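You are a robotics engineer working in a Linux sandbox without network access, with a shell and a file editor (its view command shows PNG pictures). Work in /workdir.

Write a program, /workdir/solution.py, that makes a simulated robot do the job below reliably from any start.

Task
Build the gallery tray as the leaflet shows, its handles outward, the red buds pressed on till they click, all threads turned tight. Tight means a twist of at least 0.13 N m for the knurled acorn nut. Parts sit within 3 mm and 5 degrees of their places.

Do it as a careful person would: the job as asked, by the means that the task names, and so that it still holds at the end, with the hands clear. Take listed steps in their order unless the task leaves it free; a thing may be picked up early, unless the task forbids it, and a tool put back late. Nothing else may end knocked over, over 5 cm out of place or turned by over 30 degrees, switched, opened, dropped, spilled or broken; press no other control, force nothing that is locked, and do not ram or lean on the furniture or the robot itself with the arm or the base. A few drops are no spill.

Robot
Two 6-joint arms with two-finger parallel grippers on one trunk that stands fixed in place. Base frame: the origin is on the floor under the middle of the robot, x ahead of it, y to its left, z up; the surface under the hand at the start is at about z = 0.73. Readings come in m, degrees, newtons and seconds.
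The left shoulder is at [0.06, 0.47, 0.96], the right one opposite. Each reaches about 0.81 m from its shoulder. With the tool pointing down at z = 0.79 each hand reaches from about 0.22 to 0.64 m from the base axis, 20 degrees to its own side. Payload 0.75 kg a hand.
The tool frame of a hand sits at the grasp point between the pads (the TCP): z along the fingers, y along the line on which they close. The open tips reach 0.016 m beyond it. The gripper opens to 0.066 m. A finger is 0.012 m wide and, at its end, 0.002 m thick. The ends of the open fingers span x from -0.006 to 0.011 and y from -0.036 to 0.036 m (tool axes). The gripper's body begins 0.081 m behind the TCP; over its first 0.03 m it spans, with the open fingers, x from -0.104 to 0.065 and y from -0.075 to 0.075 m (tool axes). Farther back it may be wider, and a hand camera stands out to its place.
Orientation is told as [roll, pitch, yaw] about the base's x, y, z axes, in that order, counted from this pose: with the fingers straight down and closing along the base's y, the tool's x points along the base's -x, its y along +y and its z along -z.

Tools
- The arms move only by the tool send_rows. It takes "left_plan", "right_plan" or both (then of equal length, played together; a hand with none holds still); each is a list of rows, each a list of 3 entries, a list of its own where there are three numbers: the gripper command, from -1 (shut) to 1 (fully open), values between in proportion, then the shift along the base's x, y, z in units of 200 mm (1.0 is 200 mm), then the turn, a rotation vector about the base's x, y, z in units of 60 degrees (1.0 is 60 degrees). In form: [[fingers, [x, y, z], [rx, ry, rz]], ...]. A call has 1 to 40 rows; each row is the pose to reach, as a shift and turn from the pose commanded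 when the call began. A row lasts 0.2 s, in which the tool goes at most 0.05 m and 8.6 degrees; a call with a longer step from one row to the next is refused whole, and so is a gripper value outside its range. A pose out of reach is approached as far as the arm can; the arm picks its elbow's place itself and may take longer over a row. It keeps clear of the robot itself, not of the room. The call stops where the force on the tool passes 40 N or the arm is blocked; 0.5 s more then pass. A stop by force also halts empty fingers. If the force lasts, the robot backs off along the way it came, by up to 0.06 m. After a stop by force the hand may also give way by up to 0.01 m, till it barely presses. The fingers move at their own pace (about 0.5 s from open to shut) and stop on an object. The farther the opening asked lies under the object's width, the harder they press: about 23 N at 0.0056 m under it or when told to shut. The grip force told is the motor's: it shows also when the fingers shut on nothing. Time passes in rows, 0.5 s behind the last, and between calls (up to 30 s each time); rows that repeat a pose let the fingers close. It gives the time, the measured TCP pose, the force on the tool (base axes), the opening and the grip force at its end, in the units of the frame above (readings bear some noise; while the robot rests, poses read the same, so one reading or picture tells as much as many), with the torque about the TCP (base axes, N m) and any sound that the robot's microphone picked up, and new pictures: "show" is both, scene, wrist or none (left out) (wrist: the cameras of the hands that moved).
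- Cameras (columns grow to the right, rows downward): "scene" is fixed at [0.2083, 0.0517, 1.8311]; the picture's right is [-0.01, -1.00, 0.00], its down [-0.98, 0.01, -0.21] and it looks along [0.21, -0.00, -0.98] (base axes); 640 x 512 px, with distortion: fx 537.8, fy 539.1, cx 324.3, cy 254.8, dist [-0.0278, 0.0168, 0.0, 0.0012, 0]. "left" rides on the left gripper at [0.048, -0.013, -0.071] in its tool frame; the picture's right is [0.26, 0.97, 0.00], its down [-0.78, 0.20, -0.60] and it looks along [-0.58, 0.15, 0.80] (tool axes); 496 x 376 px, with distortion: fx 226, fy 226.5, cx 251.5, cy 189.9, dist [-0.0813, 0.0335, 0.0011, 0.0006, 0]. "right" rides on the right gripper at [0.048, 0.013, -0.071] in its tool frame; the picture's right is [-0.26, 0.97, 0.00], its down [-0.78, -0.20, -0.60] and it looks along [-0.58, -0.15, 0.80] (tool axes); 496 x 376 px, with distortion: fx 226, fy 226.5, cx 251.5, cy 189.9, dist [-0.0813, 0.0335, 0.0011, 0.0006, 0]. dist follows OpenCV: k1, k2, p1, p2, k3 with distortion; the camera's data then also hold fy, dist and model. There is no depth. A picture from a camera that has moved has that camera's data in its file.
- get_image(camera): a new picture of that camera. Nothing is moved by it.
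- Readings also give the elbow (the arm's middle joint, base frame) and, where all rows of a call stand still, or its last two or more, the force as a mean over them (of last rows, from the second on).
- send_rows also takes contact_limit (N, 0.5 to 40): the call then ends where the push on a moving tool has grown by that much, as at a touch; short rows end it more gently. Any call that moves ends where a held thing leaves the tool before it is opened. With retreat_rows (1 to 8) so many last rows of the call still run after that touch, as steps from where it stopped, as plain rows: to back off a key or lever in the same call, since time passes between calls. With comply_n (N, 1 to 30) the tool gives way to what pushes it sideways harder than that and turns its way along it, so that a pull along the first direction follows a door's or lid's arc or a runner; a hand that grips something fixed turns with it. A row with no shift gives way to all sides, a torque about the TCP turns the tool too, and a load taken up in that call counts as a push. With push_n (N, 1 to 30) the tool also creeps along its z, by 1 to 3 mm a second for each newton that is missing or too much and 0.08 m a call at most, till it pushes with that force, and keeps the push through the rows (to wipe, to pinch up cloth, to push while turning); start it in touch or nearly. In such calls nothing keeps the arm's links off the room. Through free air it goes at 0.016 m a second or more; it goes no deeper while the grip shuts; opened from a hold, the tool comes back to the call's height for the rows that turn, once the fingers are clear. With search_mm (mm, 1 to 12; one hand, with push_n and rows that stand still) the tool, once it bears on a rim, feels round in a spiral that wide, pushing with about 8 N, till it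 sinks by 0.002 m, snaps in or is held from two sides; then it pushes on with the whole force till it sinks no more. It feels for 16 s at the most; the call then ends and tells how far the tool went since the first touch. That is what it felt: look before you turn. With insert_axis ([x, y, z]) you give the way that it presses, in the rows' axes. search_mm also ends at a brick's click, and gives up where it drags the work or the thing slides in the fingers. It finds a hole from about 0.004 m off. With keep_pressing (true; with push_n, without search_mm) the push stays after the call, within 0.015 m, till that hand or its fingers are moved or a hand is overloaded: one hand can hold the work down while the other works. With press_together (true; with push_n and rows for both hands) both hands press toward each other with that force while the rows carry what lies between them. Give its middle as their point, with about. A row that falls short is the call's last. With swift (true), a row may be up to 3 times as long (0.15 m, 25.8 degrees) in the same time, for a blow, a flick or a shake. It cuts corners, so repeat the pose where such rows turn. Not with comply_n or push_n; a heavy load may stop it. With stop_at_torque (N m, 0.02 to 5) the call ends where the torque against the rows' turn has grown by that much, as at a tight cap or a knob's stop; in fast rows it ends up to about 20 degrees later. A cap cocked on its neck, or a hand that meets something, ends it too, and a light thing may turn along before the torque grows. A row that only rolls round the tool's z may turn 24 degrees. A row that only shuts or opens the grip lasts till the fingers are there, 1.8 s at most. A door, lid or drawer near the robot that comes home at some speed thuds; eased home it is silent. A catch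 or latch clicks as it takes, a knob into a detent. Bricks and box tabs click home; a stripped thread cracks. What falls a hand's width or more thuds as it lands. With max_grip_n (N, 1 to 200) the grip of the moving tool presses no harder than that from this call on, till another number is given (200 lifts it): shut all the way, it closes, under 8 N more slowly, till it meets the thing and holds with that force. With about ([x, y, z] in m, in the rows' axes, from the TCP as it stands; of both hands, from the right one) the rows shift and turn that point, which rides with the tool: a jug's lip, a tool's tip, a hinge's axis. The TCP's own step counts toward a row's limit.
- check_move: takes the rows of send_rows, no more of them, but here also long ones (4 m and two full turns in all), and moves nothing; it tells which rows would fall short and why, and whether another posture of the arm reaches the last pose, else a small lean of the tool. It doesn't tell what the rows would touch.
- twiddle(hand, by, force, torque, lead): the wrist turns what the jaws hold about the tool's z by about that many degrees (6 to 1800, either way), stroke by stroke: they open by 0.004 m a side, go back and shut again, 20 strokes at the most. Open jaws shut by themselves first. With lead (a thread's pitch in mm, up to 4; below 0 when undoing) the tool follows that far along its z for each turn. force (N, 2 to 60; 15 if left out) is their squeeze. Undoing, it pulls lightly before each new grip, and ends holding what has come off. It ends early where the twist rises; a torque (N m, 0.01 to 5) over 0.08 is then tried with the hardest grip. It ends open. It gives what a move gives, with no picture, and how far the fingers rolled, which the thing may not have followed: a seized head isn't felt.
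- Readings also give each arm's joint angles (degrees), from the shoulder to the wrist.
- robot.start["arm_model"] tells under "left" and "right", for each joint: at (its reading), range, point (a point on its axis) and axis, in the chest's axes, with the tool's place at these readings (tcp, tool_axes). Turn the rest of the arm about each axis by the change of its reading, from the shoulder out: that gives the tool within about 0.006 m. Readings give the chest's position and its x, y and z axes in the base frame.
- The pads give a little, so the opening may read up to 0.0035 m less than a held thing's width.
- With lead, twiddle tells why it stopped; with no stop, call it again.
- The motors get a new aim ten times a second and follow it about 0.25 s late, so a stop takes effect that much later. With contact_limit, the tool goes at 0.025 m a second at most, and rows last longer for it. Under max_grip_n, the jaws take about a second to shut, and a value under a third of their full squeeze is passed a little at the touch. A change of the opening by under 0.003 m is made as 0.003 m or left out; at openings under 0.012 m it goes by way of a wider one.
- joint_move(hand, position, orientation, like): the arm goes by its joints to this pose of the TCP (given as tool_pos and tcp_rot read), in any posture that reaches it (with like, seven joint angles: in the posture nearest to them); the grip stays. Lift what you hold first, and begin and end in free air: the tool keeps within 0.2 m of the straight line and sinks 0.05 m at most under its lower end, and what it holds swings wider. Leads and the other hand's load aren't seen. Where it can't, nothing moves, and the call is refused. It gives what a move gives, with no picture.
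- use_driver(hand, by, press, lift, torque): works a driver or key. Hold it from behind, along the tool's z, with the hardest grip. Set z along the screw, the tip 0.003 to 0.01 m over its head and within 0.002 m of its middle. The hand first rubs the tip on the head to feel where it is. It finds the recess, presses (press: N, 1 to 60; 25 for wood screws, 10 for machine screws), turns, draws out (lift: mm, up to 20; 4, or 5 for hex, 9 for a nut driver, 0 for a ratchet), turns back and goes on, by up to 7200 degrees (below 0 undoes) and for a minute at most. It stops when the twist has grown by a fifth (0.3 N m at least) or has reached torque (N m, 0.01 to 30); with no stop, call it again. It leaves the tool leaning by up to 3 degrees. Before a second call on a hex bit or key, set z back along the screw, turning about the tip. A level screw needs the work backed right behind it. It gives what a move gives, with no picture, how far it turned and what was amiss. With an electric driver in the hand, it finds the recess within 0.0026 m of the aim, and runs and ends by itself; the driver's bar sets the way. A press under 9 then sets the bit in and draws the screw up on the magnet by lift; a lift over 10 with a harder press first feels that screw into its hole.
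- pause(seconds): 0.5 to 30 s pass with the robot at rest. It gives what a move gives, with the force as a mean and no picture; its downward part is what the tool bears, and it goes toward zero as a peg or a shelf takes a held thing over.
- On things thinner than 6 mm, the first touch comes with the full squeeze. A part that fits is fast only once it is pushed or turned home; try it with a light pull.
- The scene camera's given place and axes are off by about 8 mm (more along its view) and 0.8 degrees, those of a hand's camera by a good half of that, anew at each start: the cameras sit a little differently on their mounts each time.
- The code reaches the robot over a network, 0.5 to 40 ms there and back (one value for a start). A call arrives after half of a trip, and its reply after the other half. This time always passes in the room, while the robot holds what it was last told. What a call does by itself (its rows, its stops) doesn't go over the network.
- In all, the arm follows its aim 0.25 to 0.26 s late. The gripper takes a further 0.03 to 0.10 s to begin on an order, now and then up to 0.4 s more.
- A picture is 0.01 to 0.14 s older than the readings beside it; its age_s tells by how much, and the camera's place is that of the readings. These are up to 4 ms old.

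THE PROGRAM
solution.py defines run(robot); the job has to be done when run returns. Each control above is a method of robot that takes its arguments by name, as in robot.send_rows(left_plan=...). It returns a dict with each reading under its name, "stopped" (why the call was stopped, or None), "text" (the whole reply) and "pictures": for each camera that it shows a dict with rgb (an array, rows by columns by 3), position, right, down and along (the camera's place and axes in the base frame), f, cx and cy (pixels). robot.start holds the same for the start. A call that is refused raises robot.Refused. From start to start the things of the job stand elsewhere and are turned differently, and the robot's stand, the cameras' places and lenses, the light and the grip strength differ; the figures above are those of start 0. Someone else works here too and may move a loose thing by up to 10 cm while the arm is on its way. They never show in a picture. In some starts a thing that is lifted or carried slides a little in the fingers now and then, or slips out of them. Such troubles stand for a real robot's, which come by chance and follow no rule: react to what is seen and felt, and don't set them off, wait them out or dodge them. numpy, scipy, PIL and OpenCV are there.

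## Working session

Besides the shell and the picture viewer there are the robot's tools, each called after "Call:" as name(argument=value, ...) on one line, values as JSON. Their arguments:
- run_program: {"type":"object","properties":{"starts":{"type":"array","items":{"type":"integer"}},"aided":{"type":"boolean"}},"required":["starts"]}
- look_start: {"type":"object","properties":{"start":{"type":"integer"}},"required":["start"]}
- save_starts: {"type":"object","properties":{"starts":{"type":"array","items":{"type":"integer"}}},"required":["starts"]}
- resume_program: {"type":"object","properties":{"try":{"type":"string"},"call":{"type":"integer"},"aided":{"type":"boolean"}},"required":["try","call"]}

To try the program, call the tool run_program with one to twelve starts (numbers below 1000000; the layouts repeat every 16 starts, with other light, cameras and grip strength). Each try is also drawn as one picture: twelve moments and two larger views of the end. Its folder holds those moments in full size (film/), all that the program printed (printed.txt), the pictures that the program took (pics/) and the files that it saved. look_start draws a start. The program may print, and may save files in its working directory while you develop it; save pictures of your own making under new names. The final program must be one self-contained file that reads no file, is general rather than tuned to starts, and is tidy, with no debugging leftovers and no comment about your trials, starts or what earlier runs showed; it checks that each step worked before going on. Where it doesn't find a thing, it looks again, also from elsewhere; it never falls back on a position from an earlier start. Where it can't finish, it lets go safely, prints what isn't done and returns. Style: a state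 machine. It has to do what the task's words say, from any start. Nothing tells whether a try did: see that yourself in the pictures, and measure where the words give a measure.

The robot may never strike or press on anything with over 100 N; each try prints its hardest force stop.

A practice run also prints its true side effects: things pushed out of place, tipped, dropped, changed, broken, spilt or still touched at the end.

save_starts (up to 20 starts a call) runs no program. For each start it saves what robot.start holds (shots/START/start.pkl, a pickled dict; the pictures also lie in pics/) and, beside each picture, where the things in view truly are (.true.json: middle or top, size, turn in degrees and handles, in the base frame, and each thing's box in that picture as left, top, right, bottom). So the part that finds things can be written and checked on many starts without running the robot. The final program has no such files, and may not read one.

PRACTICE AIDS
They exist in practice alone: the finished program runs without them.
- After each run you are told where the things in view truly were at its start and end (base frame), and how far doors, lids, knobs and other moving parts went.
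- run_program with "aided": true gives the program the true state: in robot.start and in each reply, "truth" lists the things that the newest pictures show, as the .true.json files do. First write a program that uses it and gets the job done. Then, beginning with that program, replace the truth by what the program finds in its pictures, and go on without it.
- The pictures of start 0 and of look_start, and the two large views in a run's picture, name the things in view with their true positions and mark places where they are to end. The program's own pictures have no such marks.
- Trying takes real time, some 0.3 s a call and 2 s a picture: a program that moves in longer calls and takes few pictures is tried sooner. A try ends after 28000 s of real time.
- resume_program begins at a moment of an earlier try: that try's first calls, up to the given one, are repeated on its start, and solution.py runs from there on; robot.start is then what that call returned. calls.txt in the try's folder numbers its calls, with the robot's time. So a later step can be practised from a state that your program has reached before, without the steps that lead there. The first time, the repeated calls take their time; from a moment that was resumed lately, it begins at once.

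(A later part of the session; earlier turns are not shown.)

Call:
run_program(starts=[68,69,70,71,72,73,74,75,76,77,78,79], aided=true)

```text
start 68: the program ran to its end; ended at 1894 s after 1474 calls; force stops 0; side effects: none; picture: runs/042_start68/film.png
truly, at the start (base frame, m): cast foot frame middle [0.54, 0.095, 0.779], turned -90.0 degrees; chased oblong plate middle [0.54, 0.388, 0.747], turned -90.0 degrees; baluster middle [0.403, 0.225, 0.755], turned -90.0 degrees; baluster middle [0.325, 0.241, 0.755], turned -26.0 degrees; baluster middle [0.352, 0.344, 0.755], turned 171.0 degrees; baluster middle [0.301, 0.059, 0.745], turned -31.0 degrees; baluster middle [0.298, 0.189, 0.745], turned 63.0 degrees; baluster middle [0.39, 0.381, 0.755], turned -179.0 degrees; gallery rail middle [0.54, -0.202, 0.751], turned -90.0 degrees; scroll handle middle [0.375, -0.297, 0.756], turned 179.0 degrees; scroll handle middle [0.341, 0.496, 0.756], turned -35.0 degrees; rosette middle [0.403, -0.04, 0.744], turned -90.0 degrees; rosette middle [0.305, -0.048, 0.741], turned 116.0 degrees; knurled acorn nut middle [0.33, 0.001, 0.749], turned 119.0 degrees; knurled acorn nut middle [0.381, -0.198, 0.749], turned 134.0 degrees; knurled acorn nut middle [0.289, -0.131, 0.739], turned -108.0 degrees
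truly, at the end (base frame, m): cast foot frame middle [0.51, 0.381, 0.779], turned -91.0 degrees; chased oblong plate middle [0.51, 0.382, 0.769], turned -91.0 degrees; baluster middle [0.464, 0.27, 0.78], turned -81.0 degrees; baluster middle [0.558, 0.492, 0.78], turned 5.0 degrees; baluster middle [0.468, 0.495, 0.78], turned -145.0 degrees; baluster middle [0.553, 0.269, 0.78], turned 43.0 degrees; baluster middle [0.582, 0.38, 0.78], turned 62.0 degrees; baluster middle [0.439, 0.382, 0.78], turned -176.0 degrees; gallery rail middle [0.51, 0.381, 0.799], turned -91.0 degrees; scroll handle middle [0.513, 0.509, 0.819], turned 89.0 degrees; scroll handle middle [0.507, 0.254, 0.819], turned -91.0 degrees; rosette middle [0.371, 0.272, 0.744], turned -40.0 degrees; rosette middle [0.304, -0.049, 0.74], turned 116.0 degrees; knurled acorn nut middle [0.456, 0.46, 0.774], turned -65.0 degrees; knurled acorn nut middle [0.558, 0.492, 0.822], turned -64.0 degrees; knurled acorn nut middle [0.463, 0.27, 0.822], turned -20.0 degrees
Giving up: the step "nut" does not work out.
  (call 1471)
Not done: 1 x nut, 2 x rosette, 2 x bud
state nut calls 1474 sim 1894s real 3386s cpu 113s setbacks 1

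start 69: the program ran to its end; ended at 406 s after 238 calls; force stops 0; side effects: gt baluster3 on the floor; picture: runs/042_start69/film.png
truly, at the start (base frame, m): cast foot frame middle [0.585, 0.152, 0.774], turned 2.0 degrees; chased oblong plate middle [0.576, 0.4, 0.747], turned -94.0 degrees; baluster middle [0.386, 0.226, 0.755], turned -168.0 degrees; baluster middle [0.327, 0.109, 0.755], turned 95.0 degrees; baluster middle [0.366, 0.342, 0.755], turned -137.0 degrees; baluster middle [0.296, 0.159, 0.745], turned -111.0 degrees; baluster middle [0.421, 0.292, 0.755], turned -86.0 degrees; baluster middle [0.334, 0.388, 0.755], turned 134.0 degrees; gallery rail middle [0.54, -0.202, 0.751], turned -90.0 degrees; scroll handle middle [0.372, -0.315, 0.756], turned -44.0 degrees; scroll handle middle [0.325, 0.508, 0.756], turned 73.0 degrees; rosette middle [0.611, -0.04, 0.744], turned 124.0 degrees; rosette middle [0.324, -0.045, 0.744], turned 159.0 degrees; knurled acorn nut middle [0.315, 0.058, 0.749], turned 5.0 degrees; knurled acorn nut middle [0.419, -0.169, 0.749], turned 39.0 degrees; knurled acorn nut middle [0.399, -0.112, 0.749], turned -126.0 degrees
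truly, at the end (base frame, m): cast foot frame middle [0.455, 0.318, 0.781], turned 91.0 degrees; chased oblong plate middle [0.56, 0.409, 0.747], turned -110.0 degrees; baluster middle [0.325, 0.219, 0.755], turned 177.0 degrees; baluster middle [0.327, 0.109, 0.755], turned 94.0 degrees; baluster middle [0.328, 0.276, 0.755], turned -142.0 degrees; baluster middle [0.391, 0.516, 0.755], turned -69.0 degrees; baluster middle [0.334, 0.388, 0.755], turned 134.0 degrees; gallery rail middle [0.54, -0.202, 0.751], turned -90.0 degrees; scroll handle middle [0.372, -0.315, 0.756], turned -44.0 degrees; scroll handle middle [0.33, 0.515, 0.756], turned 150.0 degrees; rosette middle [0.611, -0.04, 0.744], turned 124.0 degrees; rosette middle [0.324, -0.045, 0.744], turned 159.0 degrees; knurled acorn nut middle [0.318, 0.057, 0.749], turned -13.0 degrees; knurled acorn nut middle [0.42, -0.167, 0.749], turned 75.0 degrees; knurled acorn nut middle [0.4, -0.114, 0.749], turned -68.0 degrees; knurled acorn nut middle [0.336, -0.167, 0.749], turned 73.0 degrees
Setback in step "make_room": the frame slipped out of the fingers.
  (call 95)
Setback in step "plate": a pose is out of reach.
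  (call 147)
Setback in step "plate": there is no way to take the plate.
  (call 157)
Setback in step "plate": the frame is not where it was.
  (call 161)
Setback in step "plate": there is no way to take the plate.
  (call 173)
Setback in step "plate": the frame is not where it was.
  (call 177)
Setback in step "plate": there is no way to take the plate.
  (call 190)
Setback in step "plate": a pose is out of reach.
  (call 200)
Setback in step "plate": a pose is out of reach.
  (call 210)
Setback in step "plate": there is no way to take the plate.
  (call 233)
Giving up: the step "plate" does not work out.
  (call 235)
Not done: 1 x plate, 6 x baluster, 1 x rail, 2 x handle, 4 x nut, 2 x rosette, 2 x bud
state plate calls 238 sim 406s real 564s cpu 46s setbacks 11

start 70: the program ran to its end; ended at 1573 s after 1068 calls; force stops 0; side effects: none; picture: runs/042_start70/film.png
truly, at the start (base frame, m): cast foot frame middle [0.54, 0.045, 0.779], turned -90.0 degrees; chased oblong plate middle [0.585, 0.34, 0.747], turned -96.0 degrees; baluster middle [0.431, 0.169, 0.755], turned -75.0 degrees; baluster middle [0.325, 0.02, 0.755], turned 102.0 degrees; baluster middle [0.418, 0.48, 0.755], turned -27.0 degrees; baluster middle [0.346, 0.155, 0.755], turned 82.0 degrees; baluster middle [0.344, 0.207, 0.755], turned -179.0 degrees; baluster middle [0.451, 0.334, 0.755], turned -46.0 degrees; gallery rail middle [0.54, -0.252, 0.751], turned -90.0 degrees; scroll handle middle [0.389, -0.335, 0.756], turned -54.0 degrees; scroll handle middle [0.351, 0.328, 0.756], turned -145.0 degrees; rosette middle [0.403, -0.09, 0.744], turned -90.0 degrees; rosette middle [0.305, 0.19, 0.741], turned 36.0 degrees; knurled acorn nut middle [0.273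, -0.121, 0.739], turned 109.0 degrees; knurled acorn nut middle [0.425, -0.2, 0.749], turned 140.0 degrees; knurled acorn nut middle [0.295, -0.157, 0.739], turned -178.0 degrees
truly, at the end (base frame, m): chased oblong plate middle [0.526, 0.341, 0.769], turned -91.0 degrees; baluster middle [0.483, 0.454, 0.78], turned -70.0 degrees; baluster middle [0.57, 0.229, 0.78], turned 146.0 degrees; baluster middle [0.479, 0.23, 0.78], turned -87.0 degrees; baluster middle [0.599, 0.341, 0.78], turned 82.0 degrees; baluster middle [0.573, 0.453, 0.78], turned -113.0 degrees; baluster middle [0.454, 0.342, 0.78], turned -23.0 degrees; gallery rail middle [0.527, 0.342, 0.799], turned -91.0 degrees; scroll handle middle [0.528, 0.469, 0.819], turned 89.0 degrees; scroll handle middle [0.524, 0.214, 0.819], turned -91.0 degrees; rosette middle [0.455, 0.342, 0.807], turned -23.0 degrees; rosette middle [0.597, 0.341, 0.807], turned -38.0 degrees; knurled acorn nut middle [0.57, 0.229, 0.822], turned -39.0 degrees; knurled acorn nut middle [0.572, 0.453, 0.822], turned -59.0 degrees; knurled acorn nut middle [0.48, 0.23, 0.822], turned -166.0 degrees; knurled acorn nut middle [0.482, 0.454, 0.822], turned -99.0 degrees
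Setback in step "baluster": the baluster is not where it was.
  (call 219)
The tray is built.
state done calls 1068 sim 1573s real 3304s cpu 96s setbacks 1

start 71: the program ran to its end; ended at 1727 s after 1147 calls; force stops 0; side effects: none; picture: runs/042_start71/film.png
truly, at the start (base frame, m): cast foot frame middle [0.59, 0.045, 0.779], turned -90.0 degrees; chased oblong plate middle [0.59, 0.338, 0.747], turned -90.0 degrees; baluster middle [0.453, 0.175, 0.755], turned -90.0 degrees; baluster middle [0.362, 0.093, 0.755], turned -64.0 degrees; baluster middle [0.363, 0.283, 0.755], turned -147.0 degrees; baluster middle [0.331, 0.241, 0.738], turned -82.0 degrees; baluster middle [0.401, 0.168, 0.755], turned 3.0 degrees; baluster middle [0.337, 0.321, 0.738], turned 91.0 degrees; gallery rail middle [0.59, -0.252, 0.751], turned -90.0 degrees; scroll handle middle [0.412, -0.39, 0.756], turned -56.0 degrees; scroll handle middle [0.437, 0.449, 0.756], turned 179.0 degrees; rosette middle [0.468, -0.077, 0.744], turned -60.0 degrees; rosette middle [0.355, -0.02, 0.741], turned 13.0 degrees; knurled acorn nut middle [0.391, 0.023, 0.749], turned -171.0 degrees; knurled acorn nut middle [0.436, -0.247, 0.749], turned 172.0 degrees; knurled acorn nut middle [0.473, -0.167, 0.749], turned -59.0 degrees
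truly, at the end (base frame, m): cast foot frame middle [0.513, 0.337, 0.779], turned -90.0 degrees; chased oblong plate middle [0.512, 0.338, 0.769], turned -90.0 degrees; baluster middle [0.466, 0.449, 0.78], turned -111.0 degrees; baluster middle [0.585, 0.337, 0.78], turned 18.0 degrees; baluster middle [0.557, 0.449, 0.78], turned 141.0 degrees; baluster middle [0.558, 0.225, 0.78], turned -63.0 degrees; gallery rail middle [0.513, 0.336, 0.799], turned -90.0 degrees; scroll handle middle [0.512, 0.464, 0.819], turned 90.0 degrees; scroll handle middle [0.513, 0.209, 0.819], turned -90.0 degrees; rosette middle [0.585, 0.337, 0.807], turned 83.0 degrees; knurled acorn nut middle [0.557, 0.449, 0.822], turned -32.0 degrees; knurled acorn nut middle [0.468, 0.224, 0.822], turned -129.0 degrees; knurled acorn nut middle [0.467, 0.448, 0.822], turned 175.0 degrees; knurled acorn nut middle [0.558, 0.225, 0.822], turned 87.0 degrees; enamel bud middle [0.441, 0.336, 0.822], turned -118.0 degrees; enamel bud middle [0.585, 0.337, 0.822], turned -141.0 degrees
Setback in step "make_room": the baluster is not where it was.
  (call 45)
Setback in step "baluster": stopped in row 11 (left hand): the held thing left the tool; the commanded pose is now the measured one.
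  (call 128)
Setback in step "nut": stopped in row 8 (right hand): the held thing left the tool; the commanded pose is now the measured one.
  (call 715)
Setback in step "rosette": stopped in row 13 (left hand): the held thing left the tool; the commanded pose is now the measured one.
  (call 1019)
The tray is built.
state done calls 1147 sim 1727s real 3679s cpu 110s setbacks 4

start 72: the program ran to its end; ended at 1608 s after 1072 calls; force stops 0; side effects: none; picture: runs/042_start72/film.png
truly, at the start (base frame, m): cast foot frame middle [0.54, 0.045, 0.779], turned -90.0 degrees; chased oblong plate middle [0.569, 0.425, 0.747], turned -76.0 degrees; baluster middle [0.378, 0.169, 0.755], turned 20.0 degrees; baluster middle [0.281, 0.261, 0.738], turned -95.0 degrees; baluster middle [0.387, 0.309, 0.755], turned 134.0 degrees; baluster middle [0.327, 0.095, 0.755], turned 153.0 degrees; baluster middle [0.356, 0.206, 0.755], turned 127.0 degrees; baluster middle [0.301, 0.311, 0.745], turned 87.0 degrees; gallery rail middle [0.54, -0.252, 0.751], turned -90.0 degrees; scroll handle middle [0.348, -0.327, 0.756], turned -144.0 degrees; scroll handle middle [0.36, 0.365, 0.756], turned 95.0 degrees; rosette middle [0.403, -0.09, 0.744], turned -90.0 degrees; rosette middle [0.306, -0.139, 0.741], turned -33.0 degrees; knurled acorn nut middle [0.315, -0.017, 0.749], turned 42.0 degrees; knurled acorn nut middle [0.392, -0.229, 0.749], turned 60.0 degrees; knurled acorn nut middle [0.276, -0.028, 0.739], turned -49.0 degrees
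truly, at the end (base frame, m): cast foot frame middle [0.503, 0.327, 0.779], turned -92.0 degrees; chased oblong plate middle [0.502, 0.328, 0.769], turned -92.0 degrees; baluster middle [0.455, 0.217, 0.78], turned 35.0 degrees; baluster middle [0.574, 0.325, 0.78], turned 20.0 degrees; baluster middle [0.552, 0.437, 0.78], turned 177.0 degrees; baluster middle [0.545, 0.213, 0.78], turned 153.0 degrees; baluster middle [0.432, 0.328, 0.78], turned 156.0 degrees; baluster middle [0.461, 0.44, 0.78], turned 110.0 degrees; gallery rail middle [0.504, 0.327, 0.799], turned -92.0 degrees; scroll handle middle [0.508, 0.454, 0.819], turned 88.0 degrees; scroll handle middle [0.5, 0.199, 0.819], turned -92.0 degrees; rosette middle [0.431, 0.328, 0.807], turned 35.0 degrees; rosette middle [0.575, 0.325, 0.807], turned -95.0 degrees; knurled acorn nut middle [0.461, 0.44, 0.822], turned -131.0 degrees; knurled acorn nut middle [0.551, 0.438, 0.822], turned 11.0 degrees; knurled acorn nut middle [0.545, 0.214, 0.822], turned -36.0 degrees
Setback in step "make_room": the bud is not where it was.
  (call 44)
Setback in step "handle": there is no way to take the handle.
  (call 399)
Setback in step "handle": there is no way to take the handle.
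  (call 403)
The tray is built.
state done calls 1072 sim 1608s real 3683s cpu 103s setbacks 3

start 73: the program ran to its end; ended at 1497 s after 979 calls; force stops 0; side effects: none; picture: runs/042_start73/film.png
truly, at the start (base frame, m): cast foot frame middle [0.545, 0.053, 0.779], turned -89.0 degrees; chased oblong plate middle [0.572, 0.346, 0.747], turned 100.0 degrees; baluster middle [0.407, 0.181, 0.755], turned -89.0 degrees; baluster middle [0.406, 0.236, 0.755], turned -89.0 degrees; baluster middle [0.397, 0.355, 0.755], turned 16.0 degrees; baluster middle [0.295, 0.039, 0.738], turned -89.0 degrees; baluster middle [0.304, 0.205, 0.745], turned 66.0 degrees; baluster middle [0.392, 0.286, 0.755], turned 58.0 degrees; gallery rail middle [0.548, -0.244, 0.751], turned -89.0 degrees; scroll handle middle [0.399, -0.333, 0.756], turned 80.0 degrees; scroll handle middle [0.359, 0.461, 0.756], turned -109.0 degrees; rosette middle [0.41, -0.084, 0.744], turned -89.0 degrees; rosette middle [0.322, -0.019, 0.744], turned -65.0 degrees; knurled acorn nut middle [0.297, 0.118, 0.739], turned 135.0 degrees; knurled acorn nut middle [0.394, -0.22, 0.749], turned 169.0 degrees; knurled acorn nut middle [0.32, 0.149, 0.749], turned 77.0 degrees
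truly, at the end (base frame, m): cast foot frame middle [0.517, 0.347, 0.779], turned -90.0 degrees; chased oblong plate middle [0.517, 0.348, 0.769], turned 90.0 degrees; baluster middle [0.473, 0.235, 0.78], turned -79.0 degrees; baluster middle [0.59, 0.348, 0.78], turned -74.0 degrees; baluster middle [0.472, 0.459, 0.78], turned 46.0 degrees; baluster middle [0.563, 0.236, 0.78], turned -21.0 degrees; baluster middle [0.562, 0.459, 0.78], turned 124.0 degrees; baluster middle [0.446, 0.347, 0.78], turned 72.0 degrees; gallery rail middle [0.518, 0.348, 0.799], turned -90.0 degrees; scroll handle middle [0.517, 0.476, 0.819], turned 91.0 degrees; scroll handle middle [0.518, 0.219, 0.819], turned -89.0 degrees; rosette middle [0.445, 0.348, 0.807], turned 9.0 degrees; rosette middle [0.589, 0.348, 0.807], turned 24.0 degrees; knurled acorn nut middle [0.472, 0.459, 0.822], turned 142.0 degrees; knurled acorn nut middle [0.563, 0.236, 0.822], turned -74.0 degrees; knurled acorn nut middle [0.473, 0.235, 0.822], turned -131.0 degrees
The tray is built.
state done calls 979 sim 1497s real 3374s cpu 96s setbacks 0

start 74: the program ran to its end; ended at 1682 s after 1131 calls; force stops 1, the hardest at 40 N; side effects: none; picture: runs/042_start74/film.png
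truly, at the start (base frame, m): cast foot frame middle [0.578, 0.019, 0.774], turned 166.0 degrees; chased oblong plate middle [0.54, 0.338, 0.747], turned -90.0 degrees; baluster middle [0.419, 0.181, 0.755], turned -161.0 degrees; baluster middle [0.287, 0.27, 0.738], turned 90.0 degrees; baluster middle [0.372, 0.481, 0.755], turned 121.0 degrees; baluster middle [0.312, 0.202, 0.755], turned 135.0 degrees; baluster middle [0.328, 0.109, 0.755], turned 10.0 degrees; baluster middle [0.34, 0.324, 0.755], turned -168.0 degrees; gallery rail middle [0.54, -0.252, 0.751], turned -90.0 degrees; scroll handle middle [0.361, -0.366, 0.756], turned 149.0 degrees; scroll handle middle [0.372, 0.396, 0.756], turned 90.0 degrees; rosette middle [0.403, -0.09, 0.744], turned -90.0 degrees; rosette middle [0.289, 0.161, 0.734], turned -37.0 degrees; knurled acorn nut middle [0.352, -0.15, 0.749], turned -135.0 degrees; knurled acorn nut middle [0.407, -0.246, 0.749], turned -96.0 degrees; knurled acorn nut middle [0.344, 0.05, 0.749], turned 179.0 degrees
truly, at the end (base frame, m): cast foot frame middle [0.509, 0.337, 0.779], turned -91.0 degrees; chased oblong plate middle [0.508, 0.338, 0.769], turned -91.0 degrees; baluster middle [0.556, 0.449, 0.78], turned -100.0 degrees; baluster middle [0.581, 0.336, 0.78], turned -174.0 degrees; baluster middle [0.465, 0.449, 0.78], turned 106.0 degrees; baluster middle [0.553, 0.224, 0.78], turned 9.0 degrees; gallery rail middle [0.51, 0.336, 0.799], turned -91.0 degrees; scroll handle middle [0.511, 0.464, 0.819], turned 89.0 degrees; scroll handle middle [0.508, 0.209, 0.819], turned -91.0 degrees; rosette middle [0.582, 0.336, 0.807], turned -97.0 degrees; rosette middle [0.438, 0.338, 0.807], turned -24.0 degrees; knurled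 acorn nut middle [0.555, 0.448, 0.822], turned -49.0 degrees; knurled acorn nut middle [0.552, 0.224, 0.822], turned -173.0 degrees; knurled acorn nut middle [0.465, 0.45, 0.822], turned 21.0 degrees; enamel bud middle [0.437, 0.338, 0.822], turned 32.0 degrees; enamel bud middle [0.581, 0.336, 0.822], turned -92.0 degrees
Setback in step "make_room": the baluster is not where it was.
  (call 47)
Setback in step "make_room": the frame slipped out of the fingers.
  (call 75)
Setback in step "plate": stopped in row 4 (left hand): the force on the tool passed its limit at 40 N (the readings are from after the stop); the commanded pose is now the measured one.
  (call 140)
Setback in step "baluster": stopped in row 10 (left hand): the held thing left the tool; the commanded pose is now the measured one.
  (call 241)
Setback in step "rosette": stopped in row 9 (left hand): the held thing left the tool; the commanded pose is now the measured one.
  (call 977)
The tray is built.
state done calls 1131 sim 1682s real 3559s cpu 101s setbacks 5

start 75: the program ran to its end; ended at 462 s after 214 calls; force stops 0; side effects: none; picture: runs/042_start75/film.png
truly, at the start (base frame, m): cast foot frame middle [0.54, 0.045, 0.779], turned -90.0 degrees; chased oblong plate middle [0.54, 0.338, 0.747], turned -90.0 degrees; baluster middle [0.389, 0.182, 0.755], turned -26.0 degrees; baluster middle [0.313, 0.11, 0.755], turned -84.0 degrees; baluster middle [0.338, 0.287, 0.755], turned 152.0 degrees; baluster middle [0.343, 0.015, 0.755], turned 14.0 degrees; baluster middle [0.331, 0.143, 0.755], turned 80.0 degrees; baluster middle [0.378, 0.461, 0.755], turned 151.0 degrees; gallery rail middle [0.54, -0.252, 0.751], turned -90.0 degrees; scroll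 handle middle [0.372, -0.306, 0.756], turned -90.0 degrees; scroll handle middle [0.372, 0.396, 0.756], turned 90.0 degrees; rosette middle [0.426, -0.073, 0.744], turned 20.0 degrees; rosette middle [0.297, -0.049, 0.734], turned 99.0 degrees; knurled acorn nut middle [0.326, 0.057, 0.749], turned -134.0 degrees; knurled acorn nut middle [0.426, -0.212, 0.749], turned -6.0 degrees; knurled acorn nut middle [0.3, -0.181, 0.739], turned 80.0 degrees
truly, at the end (base frame, m): cast foot frame middle [0.541, 0.045, 0.779], turned -90.0 degrees; chased oblong plate middle [0.542, 0.045, 0.769], turned -90.0 degrees; baluster middle [0.389, 0.182, 0.755], turned -26.0 degrees; baluster middle [0.313, 0.11, 0.755], turned -84.0 degrees; baluster middle [0.338, 0.287, 0.755], turned 152.0 degrees; baluster middle [0.343, 0.015, 0.755], turned 14.0 degrees; baluster middle [0.331, 0.143, 0.755], turned 80.0 degrees; baluster middle [0.378, 0.461, 0.755], turned 151.0 degrees; gallery rail middle [0.54, -0.252, 0.751], turned -90.0 degrees; scroll handle middle [0.372, -0.306, 0.756], turned -90.0 degrees; scroll handle middle [0.329, 0.387, 0.756], turned -165.0 degrees; rosette middle [0.349, 0.226, 0.744], turned 83.0 degrees; rosette middle [0.297, -0.049, 0.734], turned 99.0 degrees; knurled acorn nut middle [0.328, 0.055, 0.749], turned -47.0 degrees; knurled acorn nut middle [0.426, -0.209, 0.749], turned 81.0 degrees; knurled acorn nut middle [0.3, -0.181, 0.739], turned 80.0 degrees
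Setback in step "plate": the frame is not where it was.
  (call 96)
Giving up: no loose frame is to be found.
  (call 211)
Not done: 1 x plate, 6 x baluster, 1 x rail, 2 x handle, 4 x nut, 2 x rosette, 2 x bud
state plate calls 214 sim 462s real 553s cpu 76s setbacks 2

start 76: the program ran to its end; ended at 1594 s after 1068 calls; force stops 0; side effects: none; picture: runs/042_start76/film.png
truly, at the start (base frame, m): cast foot frame middle [0.54, 0.095, 0.779], turned -90.0 degrees; chased oblong plate middle [0.593, 0.451, 0.747], turned -6.0 degrees; baluster middle [0.403, 0.225, 0.755], turned -90.0 degrees; baluster middle [0.488, 0.309, 0.755], turned -38.0 degrees; baluster middle [0.349, 0.371, 0.755], turned 48.0 degrees; baluster middle [0.536, 0.29, 0.755], turned 144.0 degrees; baluster middle [0.296, 0.132, 0.745], turned 119.0 degrees; baluster middle [0.383, 0.334, 0.755], turned 94.0 degrees; gallery rail middle [0.54, -0.202, 0.751], turned -90.0 degrees; scroll handle middle [0.372, -0.256, 0.756], turned -90.0 degrees; scroll handle middle [0.324, 0.479, 0.756], turned 152.0 degrees; rosette middle [0.403, -0.04, 0.744], turned -90.0 degrees; rosette middle [0.291, 0.086, 0.734], turned 146.0 degrees; knurled acorn nut middle [0.332, 0.03, 0.749], turned -102.0 degrees; knurled acorn nut middle [0.389, -0.308, 0.749], turned -85.0 degrees; knurled acorn nut middle [0.341, -0.076, 0.749], turned 88.0 degrees
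truly, at the end (base frame, m): cast foot frame middle [0.529, 0.377, 0.779], turned -92.0 degrees; chased oblong plate middle [0.528, 0.378, 0.769], turned -92.0 degrees; baluster middle [0.479, 0.267, 0.78], turned -87.0 degrees; baluster middle [0.578, 0.487, 0.78], turned -72.0 degrees; baluster middle [0.601, 0.374, 0.78], turned 5.0 degrees; baluster middle [0.487, 0.49, 0.78], turned 172.0 degrees; baluster middle [0.57, 0.263, 0.78], turned 124.0 degrees; baluster middle [0.457, 0.379, 0.78], turned 78.0 degrees; gallery rail middle [0.53, 0.377, 0.799], turned -92.0 degrees; scroll handle middle [0.534, 0.505, 0.819], turned 88.0 degrees; scroll handle middle [0.525, 0.25, 0.819], turned -92.0 degrees; rosette middle [0.457, 0.381, 0.807], turned -42.0 degrees; rosette middle [0.6, 0.375, 0.807], turned -98.0 degrees; knurled acorn nut middle [0.578, 0.488, 0.822], turned -121.0 degrees; knurled acorn nut middle [0.488, 0.491, 0.822], turned -89.0 degrees; knurled acorn nut middle [0.48, 0.267, 0.822], turned -149.0 degrees
Setback in step "nut": stopped in row 5 (right hand): the held thing left the tool; the commanded pose is now the measured one.
  (call 782)
The tray is built.
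state done calls 1068 sim 1594s real 3424s cpu 89s setbacks 1

start 77: the program ran to its end; ended at 1566 s after 1029 calls; force stops 0; side effects: none; picture: runs/042_start77/film.png
truly, at the start (base frame, m): cast foot frame middle [0.593, 0.087, 0.774], turned 179.0 degrees; chased oblong plate middle [0.54, 0.438, 0.747], turned -90.0 degrees; baluster middle [0.506, 0.245, 0.755], turned -98.0 degrees; baluster middle [0.33, 0.223, 0.755], turned 76.0 degrees; baluster middle [0.323, 0.419, 0.755], turned 180.0 degrees; baluster middle [0.407, 0.357, 0.755], turned 34.0 degrees; baluster middle [0.356, 0.271, 0.755], turned 166.0 degrees; baluster middle [0.411, 0.423, 0.755], turned -174.0 degrees; gallery rail middle [0.54, -0.152, 0.751], turned -90.0 degrees; scroll handle middle [0.351, -0.208, 0.756], turned -99.0 degrees; scroll handle middle [0.374, 0.539, 0.756], turned 60.0 degrees; rosette middle [0.403, 0.01, 0.744], turned -90.0 degrees; rosette middle [0.288, 0.191, 0.734], turned 17.0 degrees; knurled acorn nut middle [0.335, 0.048, 0.749], turned -133.0 degrees; knurled acorn nut middle [0.352, -0.317, 0.742], turned -85.0 degrees; knurled acorn nut middle [0.284, 0.131, 0.739], turned 112.0 degrees
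truly, at the end (base frame, m): chased oblong plate middle [0.528, 0.431, 0.769], turned -90.0 degrees; baluster middle [0.485, 0.318, 0.78], turned -128.0 degrees; baluster middle [0.574, 0.318, 0.78], turned 62.0 degrees; baluster middle [0.602, 0.43, 0.78], turned 119.0 degrees; baluster middle [0.484, 0.542, 0.78], turned 22.0 degrees; baluster middle [0.574, 0.542, 0.78], turned -179.0 degrees; baluster middle [0.457, 0.43, 0.78], turned -173.0 degrees; gallery rail middle [0.529, 0.431, 0.799], turned -90.0 degrees; scroll handle middle [0.53, 0.303, 0.819], turned -90.0 degrees; scroll handle middle [0.53, 0.559, 0.819], turned 90.0 degrees; rosette middle [0.458, 0.43, 0.807], turned 23.0 degrees; rosette middle [0.601, 0.431, 0.807], turned 18.0 degrees; knurled acorn nut middle [0.485, 0.318, 0.822], turned 54.0 degrees; knurled acorn nut middle [0.484, 0.542, 0.822], turned -126.0 degrees; knurled acorn nut middle [0.575, 0.318, 0.822], turned -139.0 degrees; knurled acorn nut middle [0.574, 0.542, 0.822], turned -170.0 degrees
Setback in step "make_room": the frame slipped out of the fingers.
  (call 65)
Setback in step "baluster": the baluster is not where it was.
  (call 153)
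Setback in step "bud": there is no way to take the bud.
  (call 943)
Setback in step "bud": there is no way to take the bud.
  (call 950)
Setback in step "bud": there is no way to take the bud.
  (call 962)
The tray is built.
state done calls 1029 sim 1566s real 3373s cpu 102s setbacks 5

start 78: the program ran to its end; ended at 1477 s after 986 calls; force stops 0; side effects: none; picture: runs/042_start78/film.png
truly, at the start (base frame, m): cast foot frame middle [0.618, 0.125, 0.775], turned 88.0 degrees; chased oblong plate middle [0.548, 0.439, 0.747], turned -90.0 degrees; baluster middle [0.625, 0.276, 0.755], turned -57.0 degrees; baluster middle [0.286, 0.167, 0.745], turned -116.0 degrees; baluster middle [0.298, 0.421, 0.745], turned 5.0 degrees; baluster middle [0.374, 0.339, 0.755], turned 165.0 degrees; baluster middle [0.293, 0.221, 0.745], turned -52.0 degrees; baluster middle [0.366, 0.424, 0.755], turned -139.0 degrees; gallery rail middle [0.55, -0.151, 0.751], turned -90.0 degrees; scroll handle middle [0.353, -0.268, 0.756], turned -173.0 degrees; scroll handle middle [0.34, 0.568, 0.756], turned -149.0 degrees; rosette middle [0.402, 0.029, 0.744], turned 29.0 degrees; rosette middle [0.336, 0.108, 0.744], turned 52.0 degrees; knurled acorn nut middle [0.355, -0.021, 0.749], turned 19.0 degrees; knurled acorn nut middle [0.387, -0.148, 0.749], turned 83.0 degrees; knurled acorn nut middle [0.302, 0.006, 0.739], turned 133.0 degrees
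truly, at the end (base frame, m): chased oblong plate middle [0.521, 0.439, 0.769], turned -92.0 degrees; baluster middle [0.45, 0.44, 0.78], turned -71.0 degrees; baluster middle [0.593, 0.437, 0.78], turned -87.0 degrees; baluster middle [0.569, 0.549, 0.78], turned -40.0 degrees; baluster middle [0.474, 0.328, 0.78], turned 144.0 degrees; baluster middle [0.564, 0.326, 0.78], turned -69.0 degrees; baluster middle [0.479, 0.551, 0.78], turned -143.0 degrees; gallery rail middle [0.522, 0.439, 0.799], turned -91.0 degrees; scroll handle middle [0.525, 0.567, 0.819], turned 88.0 degrees; scroll handle middle [0.519, 0.311, 0.819], turned -91.0 degrees; rosette middle [0.45, 0.441, 0.807], turned 50.0 degrees; rosette middle [0.593, 0.438, 0.807], turned 66.0 degrees; knurled acorn nut middle [0.474, 0.328, 0.822], turned -52.0 degrees; knurled acorn nut middle [0.479, 0.552, 0.822], turned -9.0 degrees; knurled acorn nut middle [0.564, 0.326, 0.822], turned 63.0 degrees; knurled acorn nut middle [0.569, 0.55, 0.822], turned -124.0 degrees
The tray is built.
state done calls 986 sim 1477s real 3043s cpu 91s setbacks 0

start 79: the program ran to its end; ended at 1740 s after 1129 calls; force stops 0; side effects: none; picture: runs/042_start79/film.png
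truly, at the start (base frame, m): cast foot frame middle [0.54, 0.045, 0.779], turned -90.0 degrees; chased oblong plate middle [0.54, 0.338, 0.747], turned -90.0 degrees; baluster middle [0.438, 0.174, 0.755], turned 165.0 degrees; baluster middle [0.338, 0.006, 0.755], turned -75.0 degrees; baluster middle [0.341, 0.461, 0.755], turned 31.0 degrees; baluster middle [0.366, 0.198, 0.755], turned 131.0 degrees; baluster middle [0.289, 0.198, 0.738], turned 88.0 degrees; baluster middle [0.331, 0.329, 0.755], turned -27.0 degrees; gallery rail middle [0.54, -0.252, 0.751], turned -90.0 degrees; scroll handle middle [0.399, -0.332, 0.756], turned 175.0 degrees; scroll handle middle [0.372, 0.396, 0.756], turned 90.0 degrees; rosette middle [0.403, -0.09, 0.744], turned -90.0 degrees; rosette middle [0.312, -0.144, 0.744], turned -170.0 degrees; knurled acorn nut middle [0.287, 0.048, 0.739], turned 165.0 degrees; knurled acorn nut middle [0.405, -0.248, 0.749], turned -139.0 degrees; knurled acorn nut middle [0.291, 0.125, 0.739], turned 32.0 degrees
truly, at the end (base frame, m): cast foot frame middle [0.491, 0.331, 0.779], turned -92.0 degrees; chased oblong plate middle [0.49, 0.332, 0.769], turned -92.0 degrees; baluster middle [0.449, 0.445, 0.78], turned 143.0 degrees; baluster middle [0.533, 0.217, 0.78], turned -16.0 degrees; baluster middle [0.54, 0.441, 0.78], turned -15.0 degrees; baluster middle [0.443, 0.22, 0.78], turned 127.0 degrees; baluster middle [0.563, 0.328, 0.78], turned 88.0 degrees; baluster middle [0.419, 0.333, 0.78], turned -24.0 degrees; gallery rail middle [0.492, 0.331, 0.799], turned -92.0 degrees; scroll handle middle [0.495, 0.458, 0.819], turned 88.0 degrees; scroll handle middle [0.486, 0.203, 0.819], turned -92.0 degrees; rosette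 middle [0.42, 0.333, 0.807], turned -67.0 degrees; rosette middle [0.563, 0.328, 0.807], turned -97.0 degrees; knurled acorn nut middle [0.442, 0.22, 0.822], turned 149.0 degrees; knurled acorn nut middle [0.532, 0.217, 0.822], turned -58.0 degrees; knurled acorn nut middle [0.539, 0.441, 0.822], turned -14.0 degrees
Setback in step "rail": the handle is not where it was.
  (call 296)
The tray is built.
state done calls 1129 sim 1740s real 3623s cpu 128s setbacks 1
```

```bash
cd /workdir; ls; ls runs | tail -15; wc -l src/*.py
```

```text
__pycache__
arm.py
base0.py
bd.py
buds.py
build.py
cfg.json
cm2.py
cm3.py
core.py
d1.py
d2.py
d3.py
dev.py
ds
dv.py
e1.py
e2.py
e3.py
e4.py
ed.py
efit.py
ev.py
ex.py
fg.py
fing0.py
g0.py
hist.py
inj.py
j1.py
j2.py
j3.py
j4.py
kin.py
l1.py
l2.py
l3.py
l4.py
l5.py
lab.py
lab.sh
lay.py
mall.sh
mc.py
mdl.py
mk
mklay.py
mock.py
mont.py
nw.py
o1.py
o2.py
pics
plan.py
rp.py
rr.py
runs
sg.py
sg2.py
sg3.py
shots
shp.py
sl.py
solution.py
src
src.bak1
src.bak2
src.bak3
src_038
src_040
src_bak1
start0
stub.py
sv.py
t1.py
t10.py
t11.py
t12.py
t13.py
t2.py
t3.py
t4.py
t5.py
t6.py
t7.py
t8.py
t9.py
th.py
tl.py
train.py
trc
tru.py
tt
v
xcm.py
xp.py
040_start66
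040_start67
041_start63
042_start68
042_start69
042_start70
042_start71
042_start72
042_start73
042_start74
042_start75
042_start76
042_start77
042_start78
042_start79
    68 src/a_geom.py
   166 src/b_models.py
   227 src/c_view.py
   482 src/d_world.py
   357 src/e_arm.py
   542 src/f_plan.py
   541 src/g_work.py
   350 src/h_job.py
  2733 total
```

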